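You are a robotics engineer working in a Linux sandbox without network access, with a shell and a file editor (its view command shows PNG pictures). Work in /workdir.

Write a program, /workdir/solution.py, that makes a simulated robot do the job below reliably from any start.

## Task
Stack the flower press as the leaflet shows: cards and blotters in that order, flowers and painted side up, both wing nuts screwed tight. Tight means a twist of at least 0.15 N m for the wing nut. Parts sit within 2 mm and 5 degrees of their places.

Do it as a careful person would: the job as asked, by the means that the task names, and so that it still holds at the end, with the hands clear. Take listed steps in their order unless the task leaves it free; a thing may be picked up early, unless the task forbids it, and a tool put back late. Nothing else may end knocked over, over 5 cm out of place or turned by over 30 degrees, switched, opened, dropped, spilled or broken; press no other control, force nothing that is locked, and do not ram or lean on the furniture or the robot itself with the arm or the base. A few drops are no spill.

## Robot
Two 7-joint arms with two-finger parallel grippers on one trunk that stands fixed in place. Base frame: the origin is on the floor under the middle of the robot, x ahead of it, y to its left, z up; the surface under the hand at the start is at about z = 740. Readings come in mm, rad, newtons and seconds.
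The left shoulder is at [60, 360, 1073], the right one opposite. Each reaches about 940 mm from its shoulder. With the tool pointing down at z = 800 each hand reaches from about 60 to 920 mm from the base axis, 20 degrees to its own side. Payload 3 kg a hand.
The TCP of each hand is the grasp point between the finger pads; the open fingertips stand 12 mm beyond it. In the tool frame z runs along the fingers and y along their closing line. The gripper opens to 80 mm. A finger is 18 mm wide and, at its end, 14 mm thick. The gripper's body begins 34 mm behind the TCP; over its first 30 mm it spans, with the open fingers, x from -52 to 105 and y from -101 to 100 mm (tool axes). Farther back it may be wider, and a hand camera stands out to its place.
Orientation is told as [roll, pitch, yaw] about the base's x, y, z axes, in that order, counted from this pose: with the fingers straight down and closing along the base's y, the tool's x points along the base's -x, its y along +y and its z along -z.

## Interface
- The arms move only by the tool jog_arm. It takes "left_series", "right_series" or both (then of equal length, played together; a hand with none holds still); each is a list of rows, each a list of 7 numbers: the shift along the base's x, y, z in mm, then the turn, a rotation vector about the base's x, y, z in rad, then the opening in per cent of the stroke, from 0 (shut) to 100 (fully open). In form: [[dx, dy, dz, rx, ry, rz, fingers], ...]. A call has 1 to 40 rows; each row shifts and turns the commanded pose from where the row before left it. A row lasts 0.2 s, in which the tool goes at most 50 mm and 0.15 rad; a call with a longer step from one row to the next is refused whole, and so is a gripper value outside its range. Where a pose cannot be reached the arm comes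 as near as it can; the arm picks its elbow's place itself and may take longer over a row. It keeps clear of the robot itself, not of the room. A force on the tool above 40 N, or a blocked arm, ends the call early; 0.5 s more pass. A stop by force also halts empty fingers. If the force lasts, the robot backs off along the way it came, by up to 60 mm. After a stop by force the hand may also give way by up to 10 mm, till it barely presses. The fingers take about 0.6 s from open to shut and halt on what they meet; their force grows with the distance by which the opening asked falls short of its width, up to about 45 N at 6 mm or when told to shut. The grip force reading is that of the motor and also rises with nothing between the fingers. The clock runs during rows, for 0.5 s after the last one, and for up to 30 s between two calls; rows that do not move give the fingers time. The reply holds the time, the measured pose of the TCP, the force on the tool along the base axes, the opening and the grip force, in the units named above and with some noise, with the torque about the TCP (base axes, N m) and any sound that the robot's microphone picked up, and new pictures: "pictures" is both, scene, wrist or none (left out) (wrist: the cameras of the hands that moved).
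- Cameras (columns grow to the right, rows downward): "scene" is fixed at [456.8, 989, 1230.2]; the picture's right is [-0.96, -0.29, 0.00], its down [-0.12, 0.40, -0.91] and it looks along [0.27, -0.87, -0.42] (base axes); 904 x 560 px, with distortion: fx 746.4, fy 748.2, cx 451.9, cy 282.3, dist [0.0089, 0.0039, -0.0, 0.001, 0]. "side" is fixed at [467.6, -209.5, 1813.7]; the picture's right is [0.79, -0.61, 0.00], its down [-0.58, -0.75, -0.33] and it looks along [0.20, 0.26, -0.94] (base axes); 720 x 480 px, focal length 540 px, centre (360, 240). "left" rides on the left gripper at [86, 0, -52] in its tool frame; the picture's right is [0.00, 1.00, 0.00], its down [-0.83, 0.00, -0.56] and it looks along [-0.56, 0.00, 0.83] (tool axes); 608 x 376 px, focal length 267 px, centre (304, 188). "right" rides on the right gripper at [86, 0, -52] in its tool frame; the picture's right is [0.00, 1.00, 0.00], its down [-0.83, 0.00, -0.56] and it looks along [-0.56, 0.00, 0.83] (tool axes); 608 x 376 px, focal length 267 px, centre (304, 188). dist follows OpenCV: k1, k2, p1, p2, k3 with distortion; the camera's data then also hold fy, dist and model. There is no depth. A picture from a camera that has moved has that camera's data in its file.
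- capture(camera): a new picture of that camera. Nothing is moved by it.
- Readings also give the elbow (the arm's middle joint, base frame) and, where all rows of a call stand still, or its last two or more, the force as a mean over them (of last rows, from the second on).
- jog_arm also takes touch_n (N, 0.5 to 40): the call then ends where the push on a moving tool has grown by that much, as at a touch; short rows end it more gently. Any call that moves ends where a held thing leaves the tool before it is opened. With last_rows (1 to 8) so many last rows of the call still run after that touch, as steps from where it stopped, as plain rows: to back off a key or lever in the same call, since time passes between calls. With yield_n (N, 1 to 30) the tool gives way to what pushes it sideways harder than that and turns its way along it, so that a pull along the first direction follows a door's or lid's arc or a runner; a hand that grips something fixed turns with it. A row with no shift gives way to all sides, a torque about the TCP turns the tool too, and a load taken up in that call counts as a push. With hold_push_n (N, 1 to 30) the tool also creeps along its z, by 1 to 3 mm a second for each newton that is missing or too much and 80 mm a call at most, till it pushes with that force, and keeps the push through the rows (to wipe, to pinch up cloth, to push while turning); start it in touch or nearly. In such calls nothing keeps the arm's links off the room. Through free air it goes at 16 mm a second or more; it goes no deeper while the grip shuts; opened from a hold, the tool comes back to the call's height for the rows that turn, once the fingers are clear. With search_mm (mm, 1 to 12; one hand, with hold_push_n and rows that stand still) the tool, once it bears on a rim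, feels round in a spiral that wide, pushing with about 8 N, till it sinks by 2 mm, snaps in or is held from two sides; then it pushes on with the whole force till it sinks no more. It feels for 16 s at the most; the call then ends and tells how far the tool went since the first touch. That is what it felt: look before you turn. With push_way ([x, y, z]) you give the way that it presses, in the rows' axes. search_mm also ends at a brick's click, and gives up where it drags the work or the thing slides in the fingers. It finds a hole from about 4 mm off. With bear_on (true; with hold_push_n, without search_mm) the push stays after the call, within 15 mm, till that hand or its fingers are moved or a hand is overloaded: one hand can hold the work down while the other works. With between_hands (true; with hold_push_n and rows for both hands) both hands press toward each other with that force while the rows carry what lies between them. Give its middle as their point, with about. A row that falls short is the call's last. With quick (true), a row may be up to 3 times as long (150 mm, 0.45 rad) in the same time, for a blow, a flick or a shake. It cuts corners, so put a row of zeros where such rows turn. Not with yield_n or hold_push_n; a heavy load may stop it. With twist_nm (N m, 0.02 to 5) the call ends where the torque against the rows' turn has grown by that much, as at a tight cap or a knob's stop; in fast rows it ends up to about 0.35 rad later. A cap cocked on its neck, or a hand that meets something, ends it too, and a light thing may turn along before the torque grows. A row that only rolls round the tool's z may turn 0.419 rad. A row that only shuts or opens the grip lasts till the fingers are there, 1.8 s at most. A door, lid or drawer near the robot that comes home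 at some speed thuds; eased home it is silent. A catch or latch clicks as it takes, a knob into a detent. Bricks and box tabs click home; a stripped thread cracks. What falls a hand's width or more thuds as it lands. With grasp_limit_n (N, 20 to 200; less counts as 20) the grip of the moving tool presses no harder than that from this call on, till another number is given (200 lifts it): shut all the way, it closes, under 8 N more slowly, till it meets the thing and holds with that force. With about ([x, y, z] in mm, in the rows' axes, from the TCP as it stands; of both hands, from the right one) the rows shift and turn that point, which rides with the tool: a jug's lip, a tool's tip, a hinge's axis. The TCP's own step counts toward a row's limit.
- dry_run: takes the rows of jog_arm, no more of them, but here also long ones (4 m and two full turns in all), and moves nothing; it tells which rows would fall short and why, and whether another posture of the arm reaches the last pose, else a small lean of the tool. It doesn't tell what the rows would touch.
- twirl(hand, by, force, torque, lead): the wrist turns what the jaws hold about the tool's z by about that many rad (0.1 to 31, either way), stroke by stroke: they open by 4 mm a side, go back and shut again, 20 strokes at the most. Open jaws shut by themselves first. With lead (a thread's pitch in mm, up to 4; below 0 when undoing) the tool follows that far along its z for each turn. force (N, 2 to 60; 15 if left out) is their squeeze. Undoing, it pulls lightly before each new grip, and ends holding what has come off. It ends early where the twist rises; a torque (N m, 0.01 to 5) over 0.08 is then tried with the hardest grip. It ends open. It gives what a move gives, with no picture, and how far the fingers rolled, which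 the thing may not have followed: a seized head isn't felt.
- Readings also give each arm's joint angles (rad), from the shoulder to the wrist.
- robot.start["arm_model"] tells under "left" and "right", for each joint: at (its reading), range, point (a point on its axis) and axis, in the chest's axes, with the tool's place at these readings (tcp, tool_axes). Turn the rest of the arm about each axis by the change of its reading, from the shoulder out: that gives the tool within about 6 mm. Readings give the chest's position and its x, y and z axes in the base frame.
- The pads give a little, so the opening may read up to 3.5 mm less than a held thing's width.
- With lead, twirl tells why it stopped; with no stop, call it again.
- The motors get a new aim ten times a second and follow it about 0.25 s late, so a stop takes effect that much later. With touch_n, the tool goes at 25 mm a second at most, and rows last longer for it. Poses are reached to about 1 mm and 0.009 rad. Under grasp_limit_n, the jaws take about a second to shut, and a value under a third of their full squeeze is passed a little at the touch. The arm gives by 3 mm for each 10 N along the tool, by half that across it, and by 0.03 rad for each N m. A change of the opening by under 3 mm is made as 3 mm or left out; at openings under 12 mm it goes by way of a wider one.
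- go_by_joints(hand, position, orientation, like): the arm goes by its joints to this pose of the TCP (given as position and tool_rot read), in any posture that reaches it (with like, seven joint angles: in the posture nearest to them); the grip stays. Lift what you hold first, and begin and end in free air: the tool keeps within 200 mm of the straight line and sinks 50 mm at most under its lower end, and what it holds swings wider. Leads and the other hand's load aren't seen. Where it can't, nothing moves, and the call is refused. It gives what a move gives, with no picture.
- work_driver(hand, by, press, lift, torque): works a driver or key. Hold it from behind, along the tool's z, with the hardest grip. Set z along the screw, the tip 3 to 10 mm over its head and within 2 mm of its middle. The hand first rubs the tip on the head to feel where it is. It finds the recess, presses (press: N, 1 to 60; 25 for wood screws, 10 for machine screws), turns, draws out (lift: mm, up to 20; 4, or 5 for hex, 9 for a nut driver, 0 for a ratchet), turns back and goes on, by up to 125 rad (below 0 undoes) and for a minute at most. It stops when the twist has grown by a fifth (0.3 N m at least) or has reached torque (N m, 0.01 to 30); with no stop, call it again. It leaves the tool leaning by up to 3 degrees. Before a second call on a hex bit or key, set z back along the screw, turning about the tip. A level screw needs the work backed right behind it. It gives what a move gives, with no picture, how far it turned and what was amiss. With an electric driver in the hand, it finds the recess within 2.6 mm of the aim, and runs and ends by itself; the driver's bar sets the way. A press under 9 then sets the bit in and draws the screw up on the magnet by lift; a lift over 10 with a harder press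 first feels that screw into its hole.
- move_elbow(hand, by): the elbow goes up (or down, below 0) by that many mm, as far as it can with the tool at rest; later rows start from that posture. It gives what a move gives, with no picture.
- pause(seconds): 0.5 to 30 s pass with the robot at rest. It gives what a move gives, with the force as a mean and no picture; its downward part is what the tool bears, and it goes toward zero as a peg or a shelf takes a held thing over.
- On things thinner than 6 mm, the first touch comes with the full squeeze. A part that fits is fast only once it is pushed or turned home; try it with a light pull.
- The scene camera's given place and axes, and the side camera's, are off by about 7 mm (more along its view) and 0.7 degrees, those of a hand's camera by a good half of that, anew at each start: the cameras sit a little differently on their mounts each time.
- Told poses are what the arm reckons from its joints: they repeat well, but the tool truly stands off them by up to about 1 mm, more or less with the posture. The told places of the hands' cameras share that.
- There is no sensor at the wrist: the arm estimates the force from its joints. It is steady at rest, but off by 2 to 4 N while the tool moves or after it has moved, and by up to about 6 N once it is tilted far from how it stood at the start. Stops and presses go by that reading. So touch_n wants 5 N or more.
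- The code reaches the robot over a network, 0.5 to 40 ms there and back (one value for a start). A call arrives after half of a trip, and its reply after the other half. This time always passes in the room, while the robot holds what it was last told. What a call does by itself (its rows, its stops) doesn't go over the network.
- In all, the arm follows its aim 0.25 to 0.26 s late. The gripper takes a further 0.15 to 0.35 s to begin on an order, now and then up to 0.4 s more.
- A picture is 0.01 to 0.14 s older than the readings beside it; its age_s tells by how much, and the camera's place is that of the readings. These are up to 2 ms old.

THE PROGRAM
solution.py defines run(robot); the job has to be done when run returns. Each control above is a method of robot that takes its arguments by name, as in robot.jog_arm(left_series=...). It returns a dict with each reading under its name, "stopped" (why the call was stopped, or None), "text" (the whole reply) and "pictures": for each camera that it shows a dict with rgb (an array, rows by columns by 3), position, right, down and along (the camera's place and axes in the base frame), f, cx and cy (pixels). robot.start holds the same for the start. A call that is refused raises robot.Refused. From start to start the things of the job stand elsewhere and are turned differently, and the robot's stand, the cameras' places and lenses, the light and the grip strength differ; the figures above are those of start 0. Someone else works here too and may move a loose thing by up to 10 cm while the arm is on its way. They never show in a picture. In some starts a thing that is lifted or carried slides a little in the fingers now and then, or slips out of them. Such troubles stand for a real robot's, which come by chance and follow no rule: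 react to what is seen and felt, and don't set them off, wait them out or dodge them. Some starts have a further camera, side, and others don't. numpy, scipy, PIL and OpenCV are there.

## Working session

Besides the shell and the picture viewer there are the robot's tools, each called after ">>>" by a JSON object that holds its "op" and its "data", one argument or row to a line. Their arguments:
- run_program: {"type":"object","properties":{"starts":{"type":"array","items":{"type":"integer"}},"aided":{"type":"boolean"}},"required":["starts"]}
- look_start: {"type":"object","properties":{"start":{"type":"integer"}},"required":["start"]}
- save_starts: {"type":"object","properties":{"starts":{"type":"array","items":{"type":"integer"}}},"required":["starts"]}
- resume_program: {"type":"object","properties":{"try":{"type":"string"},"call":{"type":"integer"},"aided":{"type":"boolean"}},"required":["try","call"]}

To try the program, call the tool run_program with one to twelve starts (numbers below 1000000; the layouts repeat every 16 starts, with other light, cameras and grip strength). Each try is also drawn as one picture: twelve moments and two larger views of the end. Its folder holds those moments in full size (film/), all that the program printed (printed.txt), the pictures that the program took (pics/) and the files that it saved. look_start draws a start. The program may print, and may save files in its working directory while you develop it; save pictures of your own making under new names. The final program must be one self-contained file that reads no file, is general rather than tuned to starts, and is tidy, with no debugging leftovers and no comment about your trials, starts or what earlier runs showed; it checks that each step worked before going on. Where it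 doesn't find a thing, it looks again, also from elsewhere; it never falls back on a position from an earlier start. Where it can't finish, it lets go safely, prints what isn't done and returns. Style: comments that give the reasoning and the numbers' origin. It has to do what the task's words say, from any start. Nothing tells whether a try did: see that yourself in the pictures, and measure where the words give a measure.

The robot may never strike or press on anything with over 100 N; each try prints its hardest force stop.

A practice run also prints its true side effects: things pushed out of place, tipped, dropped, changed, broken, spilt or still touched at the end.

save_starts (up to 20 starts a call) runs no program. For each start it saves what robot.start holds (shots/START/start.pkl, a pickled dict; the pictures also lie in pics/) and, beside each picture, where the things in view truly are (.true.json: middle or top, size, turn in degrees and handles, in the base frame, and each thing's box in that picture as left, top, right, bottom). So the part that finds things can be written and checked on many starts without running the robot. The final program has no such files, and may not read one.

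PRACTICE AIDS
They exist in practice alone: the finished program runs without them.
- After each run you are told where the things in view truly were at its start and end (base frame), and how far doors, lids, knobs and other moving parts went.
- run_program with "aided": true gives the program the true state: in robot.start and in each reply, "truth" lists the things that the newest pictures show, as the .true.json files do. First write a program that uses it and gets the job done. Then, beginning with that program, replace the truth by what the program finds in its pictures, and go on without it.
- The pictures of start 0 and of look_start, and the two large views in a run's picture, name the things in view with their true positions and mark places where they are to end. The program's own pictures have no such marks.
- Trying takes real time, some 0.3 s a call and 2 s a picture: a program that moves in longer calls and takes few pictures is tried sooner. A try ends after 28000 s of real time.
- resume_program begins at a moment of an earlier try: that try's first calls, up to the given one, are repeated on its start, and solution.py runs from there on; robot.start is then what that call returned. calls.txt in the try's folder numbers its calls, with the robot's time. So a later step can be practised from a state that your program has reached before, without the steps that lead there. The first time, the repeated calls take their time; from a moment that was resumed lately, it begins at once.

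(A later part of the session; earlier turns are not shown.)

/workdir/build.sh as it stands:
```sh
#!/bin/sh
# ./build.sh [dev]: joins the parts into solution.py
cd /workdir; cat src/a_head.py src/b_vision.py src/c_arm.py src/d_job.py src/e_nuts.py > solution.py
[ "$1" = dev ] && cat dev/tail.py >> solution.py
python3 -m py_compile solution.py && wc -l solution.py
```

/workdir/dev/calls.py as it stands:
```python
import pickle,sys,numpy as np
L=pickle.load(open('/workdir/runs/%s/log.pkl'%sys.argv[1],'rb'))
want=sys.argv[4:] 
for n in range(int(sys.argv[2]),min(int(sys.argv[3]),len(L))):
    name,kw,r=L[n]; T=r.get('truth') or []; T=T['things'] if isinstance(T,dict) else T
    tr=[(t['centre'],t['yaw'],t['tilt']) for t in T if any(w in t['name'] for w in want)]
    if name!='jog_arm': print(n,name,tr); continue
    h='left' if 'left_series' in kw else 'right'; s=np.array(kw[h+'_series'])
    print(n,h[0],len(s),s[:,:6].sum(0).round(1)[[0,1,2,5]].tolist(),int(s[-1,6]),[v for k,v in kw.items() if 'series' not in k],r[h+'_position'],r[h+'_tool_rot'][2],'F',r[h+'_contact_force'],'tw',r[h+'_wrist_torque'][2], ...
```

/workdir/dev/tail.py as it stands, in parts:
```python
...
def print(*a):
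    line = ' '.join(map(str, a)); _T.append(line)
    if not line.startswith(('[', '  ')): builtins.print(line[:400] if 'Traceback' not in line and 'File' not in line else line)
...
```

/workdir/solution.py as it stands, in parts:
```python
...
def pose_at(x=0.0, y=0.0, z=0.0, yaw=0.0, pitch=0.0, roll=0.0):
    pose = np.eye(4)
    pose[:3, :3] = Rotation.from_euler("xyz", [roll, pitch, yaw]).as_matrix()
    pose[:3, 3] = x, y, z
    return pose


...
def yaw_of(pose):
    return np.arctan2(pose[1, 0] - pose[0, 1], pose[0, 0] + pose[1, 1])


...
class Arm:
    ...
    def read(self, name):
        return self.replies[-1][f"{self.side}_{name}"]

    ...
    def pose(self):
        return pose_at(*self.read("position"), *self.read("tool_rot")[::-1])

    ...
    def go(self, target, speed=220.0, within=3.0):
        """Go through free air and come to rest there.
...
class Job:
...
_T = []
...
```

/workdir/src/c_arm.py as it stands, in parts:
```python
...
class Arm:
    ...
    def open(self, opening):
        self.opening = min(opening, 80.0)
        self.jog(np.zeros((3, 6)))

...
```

```bash
cd /workdir && sed -n 331,558p src/b_vision.py; python dev/calls.py 063_start4 163 226 pansy | cut -c1-200
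```

```text
    return red - 0.1 * np.log(max(yellow, 0.2))


def has_colour(view, board, pose):
    """Whether the board's border, which is free of flowers, has its colour at this pose."""
    border = apply(pose, box(np.linspace(-90, 90, 19), (4 - board.width / 2, board.width / 2 - 4), (0,)))
    border = border[view.shows(border)]
    if board.colour == "wood" and (redness(view, pose) > 0.305) != (board is CARD):
        return False
    return len(border) > 10 and sample(view.likeness(board.colour), view.project(border)[None]).mean() > 0.3


def shows_flowers(view, pose):
    """Whether a board's middle has sharp changes of hue, which shadows don't make.

    A fifth of it changes by over 0.075 in 2 mm on the palest flowers, and by under 0.03 on a plain face.
    """
    grid = box(np.arange(-64, 65, 2), np.arange(-20, 21, 2), (0,)).reshape(65, 21, 3)
    hue = cv2.blur(sample(view.tone, view.project(apply(pose, grid)))[..., :2], (2, 2))
    return np.percentile(np.hypot(*np.gradient(hue, axis=(0, 1))).sum(2), 80) > 0.047


def shows_bolt(view, sheet):
    """Whether a bolt's tip is seen in the nearer hole of a sheet that has been lowered over it.

    The tip's flat is a plain disc of 1.95 mm radius.  The logarithm of the
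    colour steps by over 0.2 round it, and by under 0.02 in an empty hole.
    """
    play = np.linspace(-1.2, 1.2, 13)
    tips = apply(level(sheet @ pose_at(-BOLT_X), BOLT_TOP), box(play, play, (0,)))[:, None]
    middle, inside, outside = (np.log(sample(view.rgb, view.project(tips + circle(radius, 0.0))) + 4)
                               for radius in (0.0, 1.55, 2.35))
    step, rough = np.linalg.norm([outside - inside, inside - middle], axis=3)
    return (np.percentile(step, 20, axis=1) - np.percentile(rough, 80, axis=1)).max() > 0.08


def starts_near(view, board, guess):
    """Rough poses from which to measure a board that is within 45 mm of guess."""
    spots = spot_boards(view, board, guess[2, 3], around(guess),
                        yaw_of(guess) + np.radians(np.arange(-16, 17, 2)))
    return [pose for _, pose in spots if apart(pose, guess) < 45][:2] + [guess]


def measure_board(view, board, guess):
    """The pose of a board that lies within 45 mm of guess, or None."""
    def fits(z, spread, reaches):
        found = [fit_outline(view, board_outline(board), start, spread, reaches)
                 for start in starts_near(view, board, at_height(guess, z))]
        return [fit for fit in found if has_colour(view, board, fit[0])]

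    found = fits(guess[2, 3], LYING, (8, 5, 3, 2, 2))
    if all(quality < 0.85 for _, quality in found):  # perhaps it lies higher, lower or aslant
        for z in TABLE + np.array([5, 20, 35, 50, 62]):
            found += [(pose, quality - 0.05) for pose, quality in fits(z, ANYHOW, (24, 16, 10, 6, 4, 2.5, 2))]
    pose, quality = max(found, key=lambda fit: fit[1], default=(None, 0.0))
    return pose if quality > 0.72 else None


def measure_leaning(view, board, stack):
    """(score, pose) of all fits of a sheet that leans on the press from its +y side.

    stack is the pose of the stack's top.  The sheet stands either on the table
    against the stack's edge, or on the stack against the bolts, so its slope
    tells where its foot is.  Its holes tell it from the stack's own side.
    """
    outline, half = board_outline(board), board.width / 2
    props = ((TABLE, half, stack[2, 3]), (stack[2, 3], BOLT_R, BOLT_TOP))
    for (floor, prop_y, prop_z), slope in product(props, np.radians(np.arange(20, 91, 5))):
        foot = prop_y + min((prop_z - floor) / np.tan(slope), board.width * np.cos(slope))
        pose = at_height(stack, floor) @ pose_at(y=foot, roll=-slope) @ pose_at(0, -half, board.thick)
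        for reaches in ((0, 5, 0.03), (45, 0), (0, 3, 0.03)):
            pose = scan(view, [(outline, np.zeros(3))], pose, *reaches)
        pose, quality = fit_outline(view, outline, pose, LEANING, (6, 4, 2.5, 2))
        # In the shade the colour may be off; then the outline and the holes must fit all the better.
        score = quality + quality_of(view, holes_outline(board), pose) + 0.3 * has_colour(view, board, pose)
        propped = abs(tilt_of(pose) - slope) < 0.1  # else it is a level sheet, seen from the side
        if quality > 0.85 and score > 1.82 and propped:
            yield score, pose


def is_confirmed(view, board, pose):
    """Whether another view shows a leaning sheet's edges and holes where they were measured."""
    again, quality = fit_outline(view, board_outline(board), pose, LEANING, (6, 4, 2.5, 2))
    return (quality > 0.75 and quality_of(view, holes_outline(board), again) > 0.6
            and np.linalg.norm((again - pose)[:3, 3]) < 4)


def measure_held(view, board, held):
    """A board's pose in the hand, from its long edges and the hole under the camera; or None."""
    outline, best, least = board_outline(board), None, 0.72
    for x, z in ((0, 0), (0, -4), (5, -2), (-5, -2), (10, -4), (-10, -4), (0, 4)):  # it may have slid
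        # The stack's edges run close beside the board's, so at first it is kept between the jaws.
        pose, _ = fit_outline(view, outline, view.hand @ held @ pose_at(x, z=z), IN_HAND * (1, 0, 1, 0, 1, 0),
                              (22, 14, 8, 4))
        pose, quality = fit_outline(view, outline, pose, IN_HAND, (3, 2, 2))
        if quality > least:
            best, least = np.linalg.inv(view.hand) @ pose, quality
        if quality > 0.92:
            break
    return best


def measure_stack(view, board, guess):
    """The pose midway between the bolts, or None if the press isn't within 45 mm of guess.

    guess is the pose of the board that should lie on top; the camera is over
    the bolt at its -x end.
    """
    top, rise = board_outline(board), BOLT_TOP - guess[2, 3]
    shaft = min(rise - 2, 25)
    parts = [(top, np.zeros(3))]
    if rise > 40:  # the base's rim shows round the first card, and more plainly
        parts.append((board_outline(BASE), np.array([0, 0, TABLE + BASE.thick - guess[2, 3]])))
    bolt = (bolt_outline(shaft), np.array([-BOLT_X, 0, rise]))
    poses = [scan(view, parts + [bolt], scan(view, parts, start, 0, 4, 0.03), 8, 0)
             for start in starts_near(view, board, guess)]
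    pose = max(poses, key=lambda pose: quality_of(view, top, pose))
    pose = scan(view, parts, pose, 0, 0.6, 0.006)
    holes = [at_height(pose, BOLT_TOP) @ pose_at(end * BOLT_X) for end in (-1, 1)]
    near, far = scan_bolt(view, holes[0], shaft, 1.2, 1.2), holes[1][:3, 3]
    # A card on its rest looks just like one on the press, but for the bolt's grey tip.
    tip = sample(view.likeness(board.colour), view.project(near + circle(1.5, 0.0))[None]).mean()
    if quality_of(view, top, pose) < 0.6 or tip > 0.5 or not has_colour(view, board, pose):
        return None
    if board is not BASE:  # seen from the side, the far bolt tells about as much as its hole
        far = (far + scan_bolt(view, holes[1], shaft, 0.0, 1.2)) / 2
    return pose_at(*near[:2], guess[2, 3], np.arctan2(*(far - near)[1::-1])) @ pose_at(BOLT_X)


# A nut as convex pieces: flange, boss and wings.  On its side it rests on the
# flange and the wing tips, 109 degrees over; its pose then has the wings toward -x.
STANDING = [np.r_[circle(8.8, 0.0), circle(8.8, 2.5)], np.r_[circle(5.9, 2.0), circle(5.9, 11.0)]]
STANDING += [np.array([(side * r, y, z) for r, z in WING for y in (-1.5, 1.5)]) for side in (1, -1)]
FALLEN = [apply(pose_at(8, 0, 9.1, pitch=np.radians(-109)) @ pose_at(yaw=np.pi / 2), piece)
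          for piece in STANDING]
ALL_ROUND = np.radians(np.arange(0, 360, 15))


def fit_nut(view, shape, guess, yaws=(0.0,)):
    """The pose near guess, turned by about one of yaws, whose silhouette covers the brass best.

    Also gives the overlap of the two over their union: about 0.8 for a true
    fit, and from afar 0.6 for a fallen nut.
    """
    middle = apply(guess, (0, 0, 9))
    half = int(34 * view.focal / max(into(view.eye, middle)[2], 60))
    corner = np.round(view.project(middle)) - half
    window = np.dstack(np.meshgrid(*[np.arange(2 * half)] * 2)) + corner
    seen = sample(view.clear, window, outside=0.0)
    # Brass is redder than all but wood, and mostly yellower than that.  Where it
    # shines it is paler, but unlike a shadow it is at least as bright as the table.
    red, yellow, bright = np.moveaxis(sample(view.tone, window), 2, 0)
    bright = bright - max(np.percentile(bright, 75), -0.1)
    pale = np.interp(red, (0.07, 0.12, 0.2, 0.3), (0, 1, 1, 0))
    brass = np.max([np.interp(red, (0.08, 0.22, 0.8, 1.1), (0, 1, 1, 0)),
                    pale * np.interp(bright, (-0.3, -0.15), (0, 1)),
                    np.interp(bright, (0.08, 0.18), (0, 1))], axis=0)
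    brass *= np.interp(yellow, (0.9, 1.4), (0.8, 1)) * seen

    def overlap(pose):
        mask = np.zeros((6 * half, 6 * half), np.uint8)  # drawn three times as fine
        for piece in shape:
            fill(mask, (view.project(apply(pose, piece)) - corner) * 3 + 1, 255)
        drawn = cv2.resize(mask, seen.shape, interpolation=cv2.INTER_AREA) / 255 * seen
        near = cv2.dilate(drawn, np.ones((half // 8 * 2 + 1,) * 2))  # within 4 mm
        return np.minimum(drawn, brass).sum() / (np.maximum(drawn, brass * near).sum() + 1e-6)

    # A drawn silhouette changes in jumps, so small steps serve better than slopes.
    def polish(pose):
        best = overlap(pose)
        for size in (2.5, 1.2, 0.6, 0.3, 0.15):
            for _ in range(6):
                before = best
                for x, y, yaw in np.r_[np.eye(3), -np.eye(3)] * size:
                    probe = pose @ pose_at(x, y, yaw=yaw / 12)
                    score = overlap(probe)
                    if score > best:
                        pose, best = probe, score
                if best == before:
                    break
        return pose, best

    starts = sorted((guess @ pose_at(yaw=yaw) for yaw in yaws), key=overlap)
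    return max(map(polish, starts[-len(starts) // 4:]), key=lambda fit: fit[1])


def measure_nut(view, guess):
    """The pose and the shape of a loose nut near guess, and the overlap.

    Seen with its wings across, a standing nut looks nearly like a fallen one,
    which must therefore fit better by a margin.
    """
    standing, overlap = fit_nut(view, STANDING, guess, ALL_ROUND[:12])
    fallen, other = fit_nut(view, FALLEN, guess, ALL_ROUND)
    return (fallen, FALLEN, other) if other > overlap + 0.02 else (standing, STANDING, overlap)


def calibrate(arm, views, board, poses):
    """Correct the camera's mount so that all views show the board in one place.

    poses are the board's as fitted in each view alone.  The board is known to
    lie level on the rails, which fixes the camera's height.  Says whether the
    edges and the holes then fit in every view.
    """
    outline, told = board_outline(board), arm.mount
    guess = level(poses[0], RAILS + board.thick)
    # The mount may be 4 mm and 0.01 rad off, more along its view; the board anywhere.
    spread = np.array([4, 4, 6, 0.01, 0.01, 0.01, 50, 50, 0.1, 0.5, 0.001, 0.001])
    step = np.zeros(12)

    def unpack(s):
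        return told @ pose_at(*(s * spread)[:6]), guess @ pose_at(*(s * spread)[6:])

    def misfits(s):
        mount, pose = unpack(s)
        return np.concatenate([misfit(view, traced, pose, view.hand @ mount)
                               for view, traced in zip(views, traces)] + [0.3 * s])

    for reach in (3, 10, 6, 3, 2):
        traces = [trace(view, outline, pose, reach) for view, pose in zip(views, poses)]
        step = least_squares(misfits, step, loss="soft_l1", f_scale=max(0.4, reach / 8)).x
        arm.mount, pose = unpack(step)
        poses = [pose] * len(views)

    return all(quality_of(view, outline, pose) > 0.8 and quality_of(view, holes_outline(board), pose) > 0.6
               for view in views)


163 capture [([723.0, 197.0, 741.0], -61.0, 180)]
164 l 4 [-0.1, -0.6, -58.7, -0.0] 85 [] [713.3, 212.8, 776.2] -1.064 F [-0.4, -0.5, -0.2] tw 0.02 w 67.9  ([723, 197, 741], -61, 180)
165 l 6 [0.1, 0.0, -24.0, -0.0] 85 [6.0] [714.0, 212.9, 752.8] -1.064 F [0.2, -0.4, 0.4] tw -0.08 w 67.9  ([723, 197, 741], -61, 180)
166 l 3 [0.0, 0.0, 0.0, 0.0] 0 [20] [713.9, 212.8, 752.5] -1.064 F [-0.1, -0.7, 0.7] tw -0.02 w 53.1  ([723, 197, 742], -61, 180)
167 l 7 [0.0, 0.0, 69.5, 0.0] 0 [] [713.7, 213.0, 822.1] -1.064 F [0.3, 0.6, 1.1] tw -0.08 w 53.1  ([722, 197, 811], -61, 180)
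168 l 18 [97.1, -386.3, 0.0, -0.7] 0 [] [770.9, -17.8, 822.5] -1.461 F [0.7, -0.1, -0.5] tw -0.02 w 53.1  ([773, -36, 812], -84, 180)
169 l 8 [39.9, -155.5, -0.4, -0.3] 0 [] [771.3, -18.3, 822.0] -1.469 F [-0.4, 0.3, -0.4] tw 0.05 w 53.1  ([773, -36, 811], -84, 180)
170 l 8 [39.5, -155.0, 0.1, -0.3] 0 [] [770.5, -19.8, 822.1] -1.469 F [-0.3, 0.8, -0.3] tw -0.01 w 53.1  ([772, -38, 811], -84, 180)
171 l 8 [40.3, -153.5, 0.0, -0.3] 0 [] [769.6, -21.2, 822.1] -1.469 F [0.1, 0.8, 0.2] tw 0.07 w 53.1  ([772, -39, 811], -84, 180)
172 l 8 [41.2, -152.1, 0.0, -0.3] 0 [] [769.7, -21.0, 822.1] -1.469 F [-0.1, 0.8, 0.1] tw 0.06 w 53.1  ([772, -39, 811], -84, 180)
173 l 8 [41.1, -152.3, 0.0, -0.3] 0 [] [769.0, -22.8, 822.1] -1.478 F [0.6, 1.2, 0.2] tw 0.08 w 53.1  ([771, -41, 811], -85, 180)
174 l 8 [41.8, -150.5, 0.0, -0.2] 0 [] [768.3, -24.3, 821.9] -1.478 F [0.8, 1.4, 0.2] tw 0.07 w 53.1  ([770, -42, 811], -85, 180)
175 l 8 [42.5, -149.0, 0.2, -0.2] 0 [] [768.3, -24.2, 821.8] -1.478 F [0.9, 1.4, 0.1] tw 0.07 w 53.1  ([770, -42, 811], -85, 180)
176 l 8 [42.5, -149.1, 0.0, -0.2] 0 [] [767.5, -26.2, 822.0] -1.487 F [0.0, 1.3, 0.3] tw 0.14 w 53.1  ([769, -44, 811], -85, 180)
177 l 8 [43.3, -147.1, -0.2, -0.2] 0 [] [767.6, -26.0, 822.0] -1.487 F [0.0, 1.3, 0.3] tw 0.14 w 53.1  ([769, -44, 811], -85, 180)
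178 l 8 [43.2, -147.3, -0.2, -0.2] 0 [] [767.0, -27.5, 822.3] -1.487 F [0.2, 0.8, 0.4] tw 0.06 w 53.1  ([768, -45, 811], -85, 180)
179 l 8 [43.8, -145.8, -0.5, -0.2] 0 [] [766.3, -28.6, 823.2] -1.487 F [0.3, 0.3, 0.0] tw 0.07 w 53.1  ([768, -47, 812], -85, 180)
180 l 8 [44.5, -144.7, -1.4, -0.2] 0 [] [766.3, -28.5, 823.1] -1.496 F [0.2, 0.4, -0.3] tw 0.11 w 53.1  ([767, -47, 812], -86, 180)
181 l 8 [44.5, -144.8, -1.3, -0.2] 0 [] [765.5, -30.1, 823.1] -1.496 F [0.4, 0.4, -0.2] tw 0.2 w 53.1  ([767, -48, 812], -86, 180)
182 l 8 [45.3, -143.2, -1.3, -0.2] 0 [] [764.7, -31.3, 823.1] -1.496 F [0.6, 0.8, 0.0] tw 0.08 w 53.1  ([766, -49, 812], -86, 180)
183 l 8 [46.1, -142.0, -1.3, -0.2] 0 [] [764.7, -31.3, 823.1] -1.496 F [0.6, 0.8, 0.0] tw 0.08 w 53.1  ([766, -49, 812], -86, 180)
184 l 17 [0.0, 0.0, -65.1, 0.0] 0 [6.0] [762.4, -30.5, 788.6] -1.496 F [0.4, 0.9, 1.2] tw 0.02 w 53.1  ([764, -48, 778], -86, 180)
185 l 3 [0.0, 0.0, 0.0, 0.0] 83 [] [762.4, -30.5, 788.6] -1.496 F [0.5, 1.0, 1.3] tw 0.03 w 67.1  ([764, -49, 754], -86, 173)
186 l 4 [0.0, 0.0, 46.4, 0.0] 83 [] [762.8, -30.7, 835.5] -1.496 F [-0.2, 0.0, -1.1] tw 0.07 w 67.1  ([764, -49, 754], -86, 173)
187 l 16 [-332.8, 510.7, 144.5, -0.1] 83 [] [429.2, 479.3, 979.3] -1.574 F [0.4, 0.8, 0.5] tw 0.0 w 67.1  ([764, -49, 754], -86, 173)
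188 r 14 [336.7, 418.6, -144.1, 0.1] 85 [] [767.0, -61.3, 834.5] 1.639 F [-0.1, -0.2, 0.0] tw -0.07 w 68.0  ([748, 21, 750], -87, 175)
189 capture [([748.0, 21.0, 750.0], -87.0, 175)]
190 r 13 [-71.0, 12.1, 165.5, -1.6] 100 [] [696.0, -49.1, 1000.2] 0.002 F [-1.6, -0.9, 0.1] tw -0.04 w 79.9  ([748, 21, 750], -87, 175)
191 capture [([748.0, 21.0, 750.0], -87.0, 175)]
192 r 13 [-266.0, -430.9, -20.2, 1.6] 100 [] [430.1, -480.1, 980.0] 1.578 F [-0.3, -0.3, -0.1] tw -0.04 w 79.9  ([748, 21, 750], -87, 175)
193 l 14 [317.7, -442.2, -144.2, 0.1] 85 [] [746.2, 37.3, 834.7] -1.468 F [1.1, 0.5, 0.0] tw 0.02 w 67.1  ([748, 21, 750], -87, 175)
194 capture [([748.0, 21.0, 750.0], -87.0, 175)]
195 l 4 [0.9, 2.5, -56.3, -0.1] 85 [] [748.3, 40.0, 778.9] -1.518 F [-0.7, 0.8, 0.0] tw -0.01 w 67.1  ([748, 21, 750], -87, 175)
196 l 2 [-1.2, -0.2, -0.5, -0.0] 85 [] [747.0, 39.4, 778.0] -1.518 F [-0.8, 0.6, 0.3] tw 0.03 w 67.1  ([748, 21, 750], -87, 175)
197 l 6 [0.1, 0.4, -23.6, -0.0] 85 [6.0] [747.1, 39.8, 755.2] -1.518 F [0.3, 1.0, -0.1] tw 0.15 w 67.1  ([748, 21, 750], -87, 175)
198 l 3 [0.0, 0.0, 0.0, 0.0] 0 [20] [746.5, 40.6, 755.0] -1.518 F [0.1, 0.8, 0.2] tw 0.05 w 53.3  ([747, 21, 750], -87, 175)
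199 l 7 [0.0, 0.0, 67.0, 0.0] 0 [] [746.4, 40.4, 821.8] -1.518 F [0.8, 0.4, -0.7] tw -0.02 w 53.3  ([747, 21, 817], -87, 175)
200 l 11 [64.6, -212.7, 0.0, -0.2] 0 [] [768.5, -35.0, 822.2] -1.595 F [0.8, 1.1, 1.0] tw -0.07 w 53.3  ([768, -54, 817], -91, 177)
201 l 7 [42.5, -137.3, -0.4, -0.1] 0 [] [767.9, -36.4, 821.9] -1.595 F [0.9, 1.1, -0.2] tw -0.05 w 53.3  ([767, -55, 817], -91, 177)
202 l 7 [43.1, -135.9, -0.1, -0.1] 0 [] [767.9, -36.4, 821.8] -1.595 F [0.9, 1.2, -0.2] tw -0.05 w 53.3  ([767, -55, 816], -91, 177)
203 l 7 [43.1, -135.9, 0.0, -0.1] 0 [] [767.1, -37.7, 822.9] -1.595 F [1.1, 1.0, -0.2] tw -0.03 w 53.3  ([767, -57, 817], -91, 177)
204 l 7 [43.9, -134.6, -1.1, -0.1] 0 [] [766.5, -38.8, 822.5] -1.604 F [0.5, 0.8, -0.1] tw 0.06 w 53.3  ([766, -58, 817], -92, 177)
205 l 7 [44.5, -133.5, -0.7, -0.1] 0 [] [766.8, -39.5, 822.5] -1.604 F [0.6, 0.8, -0.2] tw 0.05 w 53.3  ([766, -59, 817], -92, 177)
206 l 7 [44.2, -132.8, -0.7, -0.1] 0 [] [765.9, -40.0, 822.6] -1.604 F [0.3, 0.8, -0.7] tw 0.0 w 53.3  ([765, -59, 817], -92, 177)
207 l 7 [45.1, -132.3, -0.8, -0.1] 0 [] [766.1, -40.8, 822.7] -1.604 F [0.1, 0.8, -0.1] tw -0.02 w 53.3  ([766, -60, 817], -92, 177)
208 l 7 [44.9, -131.5, 0.0, -0.1] 0 [] [765.3, -42.2, 822.5] -1.604 F [0.3, 0.5, 0.0] tw 0.0 w 53.3  ([765, -61, 817], -92, 177)
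209 l 7 [45.7, -130.1, 0.2, -0.1] 0 [] [765.4, -42.2, 822.7] -1.604 F [0.4, 0.6, 0.0] tw 0.0 w 53.3  ([765, -61, 817], -92, 177)
210 l 7 [45.6, -130.1, 0.0, -0.1] 0 [] [765.4, -42.2, 822.6] -1.604 F [0.3, 0.5, 0.0] tw -0.01 w 53.3  ([765, -61, 817], -92, 177)
211 l 7 [45.6, -130.1, 0.1, -0.1] 0 [] [765.4, -42.2, 822.6] -1.604 F [0.4, 0.5, -0.1] tw 0.01 w 53.3  ([765, -61, 817], -92, 177)
212 l 7 [45.6, -130.1, 0.1, -0.1] 0 [] [765.4, -42.2, 822.6] -1.604 F [0.4, 0.5, -0.1] tw -0.01 w 53.3  ([765, -61, 817], -92, 177)
213 l 7 [45.6, -130.1, 0.1, -0.1] 0 [] [764.7, -43.4, 822.6] -1.604 F [0.4, 1.0, 0.0] tw 0.03 w 53.3  ([764, -62, 817], -92, 177)
214 l 7 [46.3, -128.9, 0.1, -0.1] 0 [] [764.5, -43.9, 822.3] -1.613 F [0.2, 1.3, -0.6] tw 0.0 w 53.3  ([764, -63, 817], -92, 177)
215 l 7 [46.5, -128.4, 0.4, -0.1] 0 [] [763.8, -45.2, 822.5] -1.613 F [0.3, 1.0, -0.2] tw 0.07 w 53.3  ([763, -64, 817], -92, 177)
216 l 17 [0.0, 0.0, -64.5, 0.0] 0 [6.0] [761.9, -44.1, 792.9] -1.613 F [0.0, 0.9, 0.5] tw -0.01 w 53.3  ([761, -63, 787], -92, 177)
217 l 3 [0.0, 0.0, 0.0, 0.0] 84 [] [761.9, -44.1, 792.9] -1.613 F [0.1, 0.9, 0.8] tw -0.02 w 67.3  ([761, -63, 756], -92, 172)
218 l 4 [0.0, 0.0, 42.1, 0.0] 84 [] [762.1, -43.9, 834.6] -1.613 F [-0.4, 0.6, 0.4] tw 0.04 w 67.3  ([761, -63, 756], -92, 172)
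219 l 16 [-332.1, 523.9, 145.4, 0.0] 84 [] [429.7, 479.9, 980.0] -1.571 F [0.8, 1.3, 1.4] tw -0.06 w 67.3  ([761, -63, 756], -92, 172)
220 r 14 [332.8, 403.6, -145.2, -0.0] 85 [] [762.4, -77.8, 834.5] 1.527 F [-0.8, -0.9, 1.0] tw 0.01 w 68.0  ([761, -63, 756], -92, 172)
221 capture [([761.0, -63.0, 756.0], -92.0, 172)]
222 r 4 [-2.7, 3.2, -47.9, 0.0] 85 [] [762.3, -78.9, 826.4] 1.518 F [-0.9, -0.3, -1.1] tw -0.02 w 68.0  ([761, -63, 756], -92, 172)
223 r 3 [-2.6, 4.3, -39.8, 0.0] 85 [] [762.7, -79.1, 825.4] 1.518 F [-0.8, -0.2, 1.0] tw -0.01 w 68.0  ([761, -63, 756], -92, 172)
224 r 3 [-3.0, 4.5, -38.8, 0.0] 85 [] [761.9, -78.8, 823.7] 1.519 F [-0.9, 0.2, 0.7] tw 0.05 w 68.0  ([761, -63, 756], -92, 172)
225 r 3 [-2.2, 4.2, -37.1, 0.0] 85 [] [761.9, -79.0, 822.9] 1.519 F [-0.4, -0.1, 0.7] tw 0.07 w 68.0  ([761, -63, 756], -92, 172)
```

```bash
cd /workdir && python - <<'E'
import pickle,numpy as np
L=pickle.load(open('runs/063_start4/log.pkl','rb'))
print(len(L))
for n in (146,150,188,190,192,220,222,223,229,230,231,232,240,250,len(L)-1):
    if n>=len(L): continue
    name,kw,r=L[n]
    print(n,name,'R',r['right_position'],r['right_joint angles'],r['right_elbow'],'| L',r['left_position'],r['left_joint angles'])
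print(L[223][2]['text'][:900])
print([(j['range']) for j in L[0][2]['arm_model']['right']['joints']] if 'joints' in L[0][2]['arm_model']['right'] else L[0][2]['arm_model']['right'])
E
sed -n 72,100p runs/063_start4/trace.txt | cut -c1-150
```

```text
278
[221 t338] free_grips [-12, -45, -80]
Trying again to lay the pansy blotter: the right arm can't get there.
[234 t354] measure_board pansy blotter (759.9,-62.8,756.9 y87.7 t8.2)
[234 t354] free_grips [-12, -45, -80]
Trying again to lay the pansy blotter: the fingers missed the pansy blotter.
[243 t372] measure_board pansy blotter (760.1,-62.9,756.8 y87.6 t8.2)
[243 t372] free_grips [-12, -45, -80]
[245 t376] free_grips []
[245 t376] free_grips []
[245 t376] free_grips []
[245 t376] free_grips []
[245 t376] free_grips [-12]
[245 t376] free_grips [-12]
[245 t376] free_grips [-12]
[245 t376] free_grips [-12]
[245 t376] free_grips [-12, 40, -45]
[245 t376] free_grips [-12, 40, -80]
[245 t376] free_grips [-12, 40]
[245 t376] free_grips [40, 80]
[245 t376] free_grips [40, 80]
[245 t376] free_grips [40, 80, -80]
[245 t376] free_grips [40, 80]
[245 t376] free_grips [40, 80]
[245 t376] free_grips [40, 80]
[245 t376] free_grips [40, 80]
[245 t376] free_grips [40]
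[245 t376] free_grips [40]
[245 t376] free_grips []
[245 t376] free_grips []Traceback (most recent call last):
  File "<stdin>", line 7, in <module>
KeyError: 'right_position'
```

```bash
cd /workdir && python - <<'E'
import pickle,numpy as np
L=pickle.load(open('runs/063_start4/log.pkl','rb'))
for n in (145,150,188,190,192,220,222,223,229,230,231,232,233,236,240,250,len(L)-1):
    name,kw,r=L[n]
    if 'right_position' not in r: continue
    print(n,name,'R',r['right_position'],r['right_joint angles'],r['right_elbow'])
print(L[223][2]['text'][:700])
m=L[0][2]['arm_model']['right']; print([j['range'] for j in (m['joints'] if isinstance(m,dict) and 'joints' in m else m)])
E
grep -v free_grips runs/063_start4/trace.txt | tail -12| cut -c1-150
```

```text
145 jog_arm R [430.2, -480.0, 979.0] [0.557, -0.527, -0.894, 2.672, -0.534, 0.892, -1.485] [-3.2, -475.0, 1372.0]
188 jog_arm R [767.0, -61.3, 834.5] [0.709, 1.072, -0.506, 1.112, 0.501, 1.075, -1.445] [323.0, -186.8, 1161.0]
190 jog_arm R [696.0, -49.1, 1000.2] [1.098, 0.756, -0.892, 1.433, 0.599, 1.232, 0.141] [233.0, -163.0, 1268.2]
192 jog_arm R [430.1, -480.1, 980.0] [0.812, -0.766, -1.127, 2.642, -0.81, 1.058, -1.281] [-19.0, -551.9, 1324.9]
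220 jog_arm R [762.4, -77.8, 834.5] [2.854, -1.492, -1.761, 1.14, -1.417, 1.428, -0.693] [386.0, -372.0, 1082.1]
222 jog_arm R [762.3, -78.9, 826.4] [2.854, -1.67, -1.527, 1.127, -1.695, 1.581, -0.681] [384.9, -370.0, 1045.0]
223 jog_arm R [762.7, -79.1, 825.4] [2.854, -1.658, -1.548, 1.126, -1.676, 1.569, -0.681] [385.0, -369.9, 1046.9]
229 jog_arm R [760.1, -79.4, 818.1] [2.857, -1.66, -1.562, 1.127, -1.681, 1.571, -0.674] [385.0, -369.1, 1046.1]
230 jog_arm R [759.9, -79.0, 835.7] [2.855, -1.599, -1.602, 1.134, -1.609, 1.56, -0.67] [386.1, -369.9, 1062.0]
231 jog_arm R [429.4, -480.5, 979.9] [1.11, -1.428, -1.258, 2.58, -1.232, 1.611, -0.995] [-8.0, -672.1, 1143.0]
232 move_elbow R [429.5, -480.3, 979.7] [0.742, -0.682, -1.072, 2.653, -0.723, 0.997, -1.344] [-15.2, -527.1, 1343.0]
233 jog_arm R [760.2, -74.6, 835.1] [2.859, -1.492, -1.759, 1.141, -1.419, 1.435, -0.693] [386.1, -369.9, 1082.1]
236 jog_arm R [758.3, -106.6, 777.8] [2.859, -1.719, -1.562, 1.103, -1.787, 1.628, -0.702] [382.8, -367.9, 1026.9]
240 jog_arm R [429.8, -480.2, 979.9] [1.119, -1.452, -1.257, 2.576, -1.241, 1.634, -0.984] [-4.9, -673.9, 1136.0]
250 jog_arm R [755.7, -64.5, 840.9] [2.855, -1.611, -1.578, 1.148, -1.604, 1.545, -0.283] [385.7, -370.0, 1060.0]
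277 jog_arm R [639.0, 39.0, 921.8] [2.861, -1.412, -1.602, 1.466, -1.412, 1.55, 0.541] [383.1, -368.0, 1119.9]
time_s: 339.9
left_position: [430.2, 479.5, 980.4]
left_tool_rot: [0.002, 0.005, -1.571]
left_contact_force: [0.6, 1.1, 0.9]
left_wrist_torque: [-0.21, -0.09, 0.02]
left_grip_width: 67.3
left_grasp_force: 0.1
left_joint angles: [-0.068, -0.36, -0.251, 2.698, -0.129, 0.794, -1.785]
left_elbow: [21.9, 378.0, 1397.1]
right_position: [762.7, -79.1, 825.4]
right_tool_rot: [-0.003, 0.021, 1.518]
right_contact_force: [-0.8, -0.2, 1.0]
right_wrist_torque: [0.15, -0.2, -0.01]
right_grip_width: 68.0
right_grasp_force: 0.0
right_joint angles: [2.854, -1.658, -1.548, 1.126, -1.676, 1.569, -0.681]
right_elbow: [385.0, -369.9, 1046.9]
right hand out of reach, approached as far as the arm can: row 1 (row 1
    ~~~~~~~~~~~^^^^^^^^^^^^^^^^^^^^^^^^^^^^^^^^^^^^^^^^^^^^^^^^^^^
  File "solution.py", line 973, in travel
    self.go_clear(arm, target, speed, within)
    ~~~~~~~~~~~~~^^^^^^^^^^^^^^^^^^^^^^^^^^^^
  File "solution.py", line 985, in go_clear
    arm.go(target, speed, within)
    ~~~~~~^^^^^^^^^^^^^^^^^^^^^^^
  File "solution.py", line 820, in go
    raise Mishap(f"the {self.side} arm can't get there")
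<run_path>.Mishap: the right arm can't get there

END t=412 calls=278Traceback (most recent call last):
  File "<stdin>", line 8, in <module>
TypeError: string indices must be integers, not 'str'
```

```bash
cd /workdir && ls runs | sed 's/_.*//' | uniq -c | awk '{printf "%s:%s ",$2,$1}'; echo; grep -l move_elbow dev/*.py; grep -n "go_by_joints" dev/*.py | cut -c1-200 | head; python - <<'E'
import pickle,numpy as np,glob,os
for d in sorted(glob.glob('runs/0[3-6]*')):
    f=d+'/log.pkl'
    if not os.path.exists(f) or int(d[5:8])<40: continue
    L=pickle.load(open(f,'rb'))
    if len(L)<350: continue
    out=[]
    for s,sg in (('left',1),('right',-1)):
        R=[r for _,_,r in L if s+'_position' in r]
        Q=np.array([r[s+'_joint angles'] for r in R]); P=np.array([r[s+'_position'] for r in R])
        park=np.linalg.norm(P-[430,480*sg,980],axis=1)<10
        out.append('%s q1max %.2f parkq3 %.2f'%(s[0],abs(Q[:,0]).max(),abs(Q[park,2]).max() if park.any() else 0))
    print(d[5:],len(L),*out, sum(n=='move_elbow' for n,_,_ in L))
E
```

```text
003:1 004:1 005:1 006:1 007:1 008:4 009:1 010:1 011:1 012:1 013:1 014:2 015:6 016:1 017:4 018:1 019:1 020:4 021:4 022:1 023:1 024:6 025:1 026:1 027:3 028:1 029:1 030:1 031:1 032:1 033:1 034:1 035:4 036:1 037:1 038:1 039:1 040:8 041:8 042:8 043:8 044:12 045:3 046:1 047:1 048:1 049:1 050:1 051:1 052:12 053:8 054:1 055:1 056:1 057:1 058:6 059:12 060:6 061:3 062:5 063:5 
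dev/solution_052.py
dev/solution_059.py
040_start100 581 l q1max 0.89 parkq3 0.76 r q1max 1.28 parkq3 1.01 0
040_start101 535 l q1max 0.83 parkq3 0.71 r q1max 1.06 parkq3 0.99 0
040_start102 534 l q1max 0.96 parkq3 0.72 r q1max 1.24 parkq3 1.07 0
040_start103 526 l q1max 0.78 parkq3 0.64 r q1max 1.20 parkq3 1.05 0
040_start96 582 l q1max 0.86 parkq3 0.71 r q1max 1.22 parkq3 1.06 0
040_start97 580 l q1max 1.00 parkq3 0.97 r q1max 1.23 parkq3 1.05 0
040_start98 526 l q1max 0.77 parkq3 0.73 r q1max 1.01 parkq3 0.99 0
040_start99 538 l q1max 0.89 parkq3 0.77 r q1max 1.12 parkq3 1.05 0
041_start104 521 l q1max 0.85 parkq3 0.69 r q1max 1.22 parkq3 1.07 0
041_start105 524 l q1max 0.86 parkq3 0.79 r q1max 1.35 parkq3 1.07 0
041_start106 609 l q1max 0.73 parkq3 0.70 r q1max 1.45 parkq3 1.02 0
041_start107 566 l q1max 1.17 parkq3 0.94 r q1max 2.79 parkq3 1.25 0
041_start108 603 l q1max 0.92 parkq3 0.73 r q1max 1.21 parkq3 1.09 0
041_start109 611 l q1max 0.99 parkq3 0.76 r q1max 1.27 parkq3 0.96 0
041_start110 547 l q1max 0.85 parkq3 0.70 r q1max 1.37 parkq3 0.97 0
041_start111 595 l q1max 1.09 parkq3 0.82 r q1max 2.81 parkq3 1.25 0
042_start112 499 l q1max 0.81 parkq3 0.64 r q1max 1.26 parkq3 1.06 0
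042_start113 496 l q1max 0.90 parkq3 0.89 r q1max 1.31 parkq3 1.09 0
042_start114 517 l q1max 0.74 parkq3 0.68 r q1max 1.04 parkq3 1.02 0
042_start115 548 l q1max 0.79 parkq3 0.74 r q1max 1.20 parkq3 1.12 0
042_start116 607 l q1max 0.86 parkq3 0.76 r q1max 1.28 parkq3 0.97 0
042_start117 545 l q1max 0.81 parkq3 0.70 r q1max 1.09 parkq3 1.03 0
042_start118 494 l q1max 0.89 parkq3 0.69 r q1max 1.26 parkq3 1.08 0
042_start119 564 l q1max 0.83 parkq3 0.68 r q1max 1.17 parkq3 1.02 0
043_start120 572 l q1max 0.90 parkq3 0.74 r q1max 2.15 parkq3 2.44 0
043_start121 551 l q1max 0.74 parkq3 0.70 r q1max 1.33 parkq3 1.04 0
043_start122 537 l q1max 0.81 parkq3 0.78 r q1max 1.16 parkq3 1.03 0
043_start123 511 l q1max 1.16 parkq3 0.94 r q1max 2.80 parkq3 1.25 0
043_start124 675 l q1max 0.89 parkq3 0.74 r q1max 1.30 parkq3 1.10 0
043_start125 542 l q1max 0.99 parkq3 0.75 r q1max 1.43 parkq3 0.95 0
043_start126 531 l q1max 0.87 parkq3 0.73 r q1max 1.36 parkq3 0.98 0
043_start127 572 l q1max 0.76 parkq3 0.41 r q1max 2.81 parkq3 1.26 0
045_start116 579 l q1max 1.04 parkq3 0.75 r q1max 1.06 parkq3 0.99 0
045_start132 564 l q1max 1.12 parkq3 0.79 r q1max 1.29 parkq3 0.97 0
045_start15620 581 l q1max 2.32 parkq3 2.00 r q1max 1.18 parkq3 1.05 0
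047_start132 360 l q1max 2.60 parkq3 1.17 r q1max 1.60 parkq3 1.07 0
053_start2 480 l q1max 0.83 parkq3 0.65 r q1max 1.59 parkq3 1.02 0
054_start392248 542 l q1max 0.84 parkq3 0.70 r q1max 1.18 parkq3 1.05 0
058_start1 438 l q1max 0.86 parkq3 0.87 r q1max 2.12 parkq3 1.04 0
058_start12 553 l q1max 2.21 parkq3 1.00 r q1max 1.83 parkq3 1.13 0
058_start2 428 l q1max 0.81 parkq3 0.66 r q1max 1.61 parkq3 1.01 0
058_start3 447 l q1max 1.63 parkq3 1.09 r q1max 1.46 parkq3 1.03 0
058_start5 524 l q1max 0.81 parkq3 0.70 r q1max 1.65 parkq3 0.97 0
058_start9 517 l q1max 1.41 parkq3 1.09 r q1max 1.52 parkq3 1.21 0
062_start0 526 l q1max 0.74 parkq3 0.61 r q1max 1.73 parkq3 1.00 0
062_start10 498 l q1max 0.86 parkq3 0.78 r q1max 1.70 parkq3 0.93 0
062_start15 628 l q1max 2.05 parkq3 1.10 r q1max 2.81 parkq3 1.24 1
062_start6 450 l q1max 0.69 parkq3 0.71 r q1max 1.51 parkq3 0.95 0
063_start11 534 l q1max 2.13 parkq3 2.42 r q1max 2.80 parkq3 1.25 1
063_start14 585 l q1max 2.09 parkq3 0.81 r q1max 2.18 parkq3 2.47 0
063_start8 490 l q1max 2.73 parkq3 2.39 r q1max 1.87 parkq3 1.07 1
```

```bash
cd /workdir && ./build.sh dev >/dev/null; cat > dev/x14.py <<'E'

def _run(robot):
    j = Job(robot)
    def show(tag, arm): _T.append(tag); builtins.print(tag, arm.side[0], np.round(arm.read('joint angles'), 2).tolist(), np.round(arm.read('elbow')).tolist(), arm.pose[:3, 3].round().tolist(), 't%.0f' % arm.replies[-1]['time_s'])
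    arm = j.right; far = pose_at(762, -78, 835, 1.52); mid = pose_at(696, -49, 1000)
    j.left.go(j.left.parking)
    def drift():
        for p in (far, mid, arm.parking):
            try: arm.go(p)
            except Mishap as e: builtins.print(e)
        show('parked', arm)
    arm.go(arm.parking); show('first', arm)
    drift(); drift()
    arm.replies[:] = [_R.move_elbow(hand='right', by=400)]; show('elbow', arm); builtins.print(arm.replies[-1]['text'][-200:])
    arm.go(far); show('far', arm)
    drift(); drift()
    p = arm.parking
    try:
        arm.replies[:] = [_R.go_by_joints(hand='right', position=p[:3, 3].tolist(), orientation=[0, 0, float(yaw_of(p))], like=[0, -0.4, 0, 2.7, 0, 0.8, -1.5])]; show('joints', arm); builtins.print(arm.replies[-1]['text'][-200:])
    except robot.Refused as e: builtins.print(e)
    arm.go(far); show('far', arm)
    for x, y in ((430, -480), (480, -560), (520, -560), (430, -680), (560, -480)):
        arm.parking = pose_at(x, y, 980, np.pi / 2)
        builtins.print('parking', x, y)
        drift(); drift(); arm.go(far); show('far', arm)
        if abs(arm.read('joint angles')[0]) > 2:
            arm.go(p); arm.replies[:] = [_R.go_by_joints(hand='right', position=p[:3, 3].tolist(), orientation=[0, 0, float(yaw_of(p))], like=[0, -0.4, 0, 2.7, 0, 0.8, -1.5])]; show('joints', arm)
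E
cat dev/x14.py >> solution.py
```

```text
(no output)
```

>>> {"op": "run_program", "data": {
  "starts": [4],
  "aided": true
}}

```text
start 4: the program ran to its end; ended at 177 s after 57 calls; force stops 0; side effects: none; picture: runs/064_start4/film.png
truly, at the start (base frame, mm): press base middle [703.0, 131.0, 768.0], turned -69.0 degrees; press card middle [633.0, 431.0, 756.0], turned -103.0 degrees; pansy blotter middle [812.0, -190.0, 755.0], turned -99.0 degrees; press card middle [718.0, 414.0, 756.0], turned -102.0 degrees; fern blotter middle [643.0, -158.0, 755.0], turned -100.0 degrees; press card middle [802.0, 398.0, 756.0], turned -101.0 degrees; daisy blotter middle [727.0, -174.0, 755.0], turned -102.0 degrees; press card middle [886.0, 381.0, 756.0], turned -100.0 degrees; top board middle [896.0, -207.0, 759.0], turned -101.0 degrees; wing nut middle [573.0, 117.0, 750.0], turned -22.0 degrees; wing nut middle [662.0, -11.0, 750.0], turned 54.0 degrees; drying rest middle [769.0, -182.0, 747.0], turned -101.0 degrees; drying rest middle [760.0, 406.0, 747.0], turned -101.0 degrees
truly, at the end (base frame, mm): press base middle [703.0, 131.0, 768.0], turned -69.0 degrees; press card middle [633.0, 431.0, 756.0], turned -103.0 degrees; pansy blotter middle [812.0, -190.0, 755.0], turned -99.0 degrees; press card middle [718.0, 414.0, 756.0], turned -102.0 degrees; fern blotter middle [643.0, -158.0, 755.0], turned -100.0 degrees; press card middle [802.0, 398.0, 756.0], turned -101.0 degrees; daisy blotter middle [727.0, -174.0, 755.0], turned -102.0 degrees; press card middle [886.0, 381.0, 756.0], turned -100.0 degrees; top board middle [896.0, -207.0, 759.0], turned -101.0 degrees; wing nut middle [573.0, 117.0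, 750.0], turned -22.0 degrees; wing nut middle [662.0, -11.0, 750.0], turned 54.0 degrees; drying rest middle [769.0, -182.0, 747.0], turned -101.0 degrees; drying rest middle [760.0, 406.0, 747.0], turned -101.0 degrees; leaflet middle [1092.0, 213.0, 873.0], turned -100.0 degrees

parked r [0.58, -0.55, -0.92, 2.67, -0.55, 0.9, -1.47] [-7.0, -482.0, 1368.0] [430.0, -481.0, 980.0] t38
parked r [0.82, -0.78, -1.14, 2.64, -0.82, 1.07, -1.27] [-20.0, -557.0, 1321.0] [430.0, -480.0, 980.0] t48
joints r [-0.11, -0.35, -0.21, 2.7, -0.1, 0.8, -1.8] [24.0, -373.0, 1397.0] [430.0, -480.0, 980.0] t50
354, -0.209, 2.697, -0.105, 0.798, -1.801]
right_elbow: [24.0, -372.9, 1397.2]
chest position: [-0.1, -0.0, 1073.2]
chest axes: [[1.0, 0.0001, 0.0001], [-0.0001, 1.0, -0.0001], [-0.0001, 0.0001, 1.0]]
far r [0.34, 0.94, 0.06, 1.23, -0.06, 0.96, -1.11] [345.0, -254.0, 1192.0] [761.0, -78.0, 834.0] t54
parking 430 -480
parked r [0.24, -0.41, -0.58, 2.69, -0.3, 0.82, -1.65] [10.0, -419.0, 1390.0] [430.0, -480.0, 980.0] t61
parked r [0.57, -0.54, -0.91, 2.67, -0.55, 0.89, -1.48] [-5.0, -479.0, 1370.0] [431.0, -482.0, 980.0] t71
far r [0.73, 1.04, -0.54, 1.19, 0.53, 1.05, -1.37] [319.0, -186.0, 1171.0] [762.0, -77.0, 834.0] t74
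parking 480 -560
parked r [0.92, -0.5, -1.34, 2.43, -0.61, 0.93, -1.57] [42.0, -515.0, 1360.0] [480.0, -560.0, 980.0] t82
parked r [1.18, -1.4, -1.34, 2.34, -1.29, 1.62, -1.16] [18.0, -676.0, 1146.0] [480.0, -561.0, 980.0] t92
far r [2.85, -1.49, -1.76, 1.15, -1.42, 1.43, -0.68] [386.0, -372.0, 1084.0] [761.0, -76.0, 835.0] t95
joints r [-0.11, -0.35, -0.21, 2.7, -0.1, 0.8, -1.81] [25.0, -374.0, 1397.0] [430.0, -480.0, 980.0] t101
parking 520 -560
parked r [0.06, -0.02, -0.47, 2.34, -0.01, 0.82, -1.97] [130.0, -393.0, 1390.0] [520.0, -559.0, 980.0] t112
parked r [0.3, -0.02, -0.71, 2.34, -0.01, 0.82, -1.97] [130.0, -395.0, 1390.0] [520.0, -561.0, 980.0] t121
far r [0.63, 0.99, -0.36, 1.21, 0.36, 1.01, -1.3] [325.0, -204.0, 1182.0] [762.0, -77.0, 836.0] t125
parking 430 -680
parked r [0.75, -0.4, -1.44, 2.36, -0.52, 0.9, -1.9] [33.0, -498.0, 1368.0] [430.0, -679.0, 980.0] t134
parked r [0.99, -1.45, -1.34, 2.27, -1.33, 1.67, -1.43] [-45.0, -664.0, 1130.0] [429.0, -679.0, 979.0] t145
far r [2.86, -1.52, -1.72, 1.13, -1.45, 1.46, -0.69] [386.0, -371.0, 1078.0] [762.0, -77.0, 836.0] t149
joints r [-0.1, -0.36, -0.22, 2.7, -0.1, 0.79, -1.81] [24.0, -374.0, 1397.0] [430.0, -480.0, 980.0] t155
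parking 560 -480
parked r [0.11, 0.02, -0.35, 2.3, 0.0, 0.83, -1.82] [147.0, -379.0, 1387.0] [560.0, -481.0, 980.0] t165
parked r [0.31, 0.02, -0.55, 2.3, 0.02, 0.83, -1.83] [147.0, -377.0, 1387.0] [560.0, -481.0, 980.0] t174
far r [0.58, 0.98, -0.29, 1.21, 0.28, 0.99, -1.27] [329.0, -212.0, 1185.0] [763.0, -77.0, 834.0] t177
END t=177 calls=58
```

```bash
cd /workdir && head -12 runs/064_start4/printed.txt | cut -c1-160; grep -v free_grips runs/063_start14/trace.txt | grep -n "DROP 222" -A45 | cut -c1-150
```

```text
first r [0.06, -0.37, -0.39, 2.7, -0.18, 0.8, -1.75] [18.0, -394.0, 1395.0] [430.0, -480.0, 980.0] t6
parked r [0.39, -0.46, -0.73, 2.69, -0.41, 0.84, -1.57] [4.0, -443.0, 1384.0] [430.0, -479.0, 980.0] t17
parked r [0.69, -0.63, -1.02, 2.66, -0.66, 0.96, -1.39] [-12.0, -511.0, 1354.0] [430.0, -481.0, 980.0] t27
elbow r [0.26, -0.41, -0.6, 2.68, -0.31, 0.83, -1.65] [11.0, -421.0, 1390.0] [430.0, -481.0, 980.0] t28
lbow: [11.0, -420.9, 1390.0]
right hand out of reach, approached as far as the arm can: row 1
chest position: [0.0, -0.0, 1073.2]
chest axes: [[1.0, 0.0, 0.0], [0.0, 1.0, -0.0001], [0.0, 0.0001, 1.0]]
far r [0.55, 0.96, -0.25, 1.23, 0.26, 0.98, -1.26] [330.0, -217.0, 1188.0] [762.0, -78.0, 835.0] t31
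parked r [0.58, -0.55, -0.92, 2.67, -0.55, 0.9, -1.47] [-7.0, -482.0, 1368.0] [430.0, -481.0, 980.0] t38
parked r [0.82, -0.78, -1.14, 2.64, -0.82, 1.07, -1.27] [-20.0, -557.0, 1321.0] [430.0, -480.0, 980.0] t48
joints r [-0.11, -0.35, -0.21, 2.7, -0.1, 0.8, -1.8] [24.0, -373.0, 1397.0] [430.0, -480.0, 980.0] t50
53:DROP 222 3 card s1.0 d10 at [11.0, 37.0] z756 yaw -0 tilt 31
54-[226 t421] measure_stack left card None
55-[230 t428] is_confirmed True (537.7,197.4,760.3 y-4.0 t30.3) q0.92 h0.85 d2.2
56-[230 t428] find_leaning (537.7,197.4,760.3 y-4.0 t30.3) [  9.  38. -37.]
57-[238 t443] drag_clear (537.7,247.4,744.0 y-4.0 t0.0) lean 0.0
58-[244 t455] is_confirmed False (509.4,130.8,767.8 y173.8 t94.5) q0.69 h0.23 d3.3
59-[244 t455] find_leaning False
60-[246 t457] measure_board card (539.8,234.6,753.4 y-8.8 t5.9)
61-[248 t459] measure_board card (540.2,234.5,753.5 y-8.6 t5.8)
62-[259 t478] measure_stack left pansy blotter (526.4,159.7,758.8 y-3.6 t0.0)
63-[261 t482] measure_board card (592.1,315.3,758.5 y-93.2 t0.1)
64-Trying again to lay the card: the fingers missed the card.
65-[268 t494] measure_board card (592.0,315.6,758.1 y-93.3 t0.1)
66-Trying again to lay the card: the fingers missed the card.
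67-[275 t505] measure_board card (592.2,315.1,758.0 y-93.3 t0.2)
68-[283 t522] drag_clear (592.2,365.1,744.0 y-93.3 t0.0) lean 0.0
69-[285 t524] measure_board card (593.6,340.4,758.0 y-93.8 t0.1)
70-[287 t525] measure_board card (593.3,340.6,758.1 y-93.8 t0.1)
71-[289 t528] measure_stack left pansy blotter (525.9,159.7,758.8 y-3.6 t0.0)
72-[291 t532] measure_board card (593.4,340.5,758.1 y-93.8 t0.2)
73-Trying again to lay the card: the fingers missed the card.
74-[298 t543] measure_board card (593.5,340.5,757.9 y-93.9 t0.1)
75-Trying again to lay the card: the fingers missed the card.
76-[307 t558] measure_board card (631.1,334.5,761.1 y-94.0 t1.0)
77-[309 t559] measure_board card (630.9,334.3,761.2 y-93.9 t0.1)
78-[317 t575] drag_clear (655.9,377.6,744.0 y-93.9 t0.0) lean 0.0
79-[319 t577] measure_board card (655.9,374.2,761.2 y-98.1 t0.3)
80-[321 t578] measure_board card (655.7,374.5,761.2 y-98.1 t0.1)
81-[332 t596] measure_stack left pansy blotter (526.2,159.5,758.8 y-3.6 t0.0)
82-[334 t599] measure_board card (592.7,315.3,762.5 y-92.6 t0.2)
83-Trying again to lay the card: it slipped out of the fingers.
84-[343 t611] measure_board card (584.7,289.9,758.8 y-77.1 t8.5)
85-[345 t612] measure_board card (584.7,290.2,757.8 y-77.2 t8.1)
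86-[347 t615] measure_stack left pansy blotter (526.1,159.7,758.8 y-3.5 t0.0)
87-[349 t618] measure_board card (584.7,289.9,758.2 y-77.3 t8.2)
88-[357 t630] measure_held (12.1,0.3,-9.8 y0.3 t0.3) was (12.2,0.1,-9.6 y0.3 t0.2)
89-[366 t640] measure_stack left card (526.4,159.5,762.8 y-3.5 t0.0)
90-[367 t640] STEP lay the fern blotter
91-[370 t647] measure_stack right card (525.8,159.9,762.8 y176.4 t0.0)
92-[372 t651] measure_board fern blotter (506.6,-183.1,757.2 y76.8 t0.1)
93-[373 t651] shows_flowers True
94-DROP 381 4 fern  s1.0 d2 at [-4.0, -2.0] z798 yaw -2 tilt 0
95-[385 t668] measure_stack right fern blotter None
96-[391 t680] is_confirmed False (541.7,188.6,766.6 y-2.2 t91.8) q0.81 h0.80 d11.3
97-[391 t680] find_leaning False
98-[393 t682] measure_board fern blotter (521.5,158.2,799.8 y173.9 t0.2)
```

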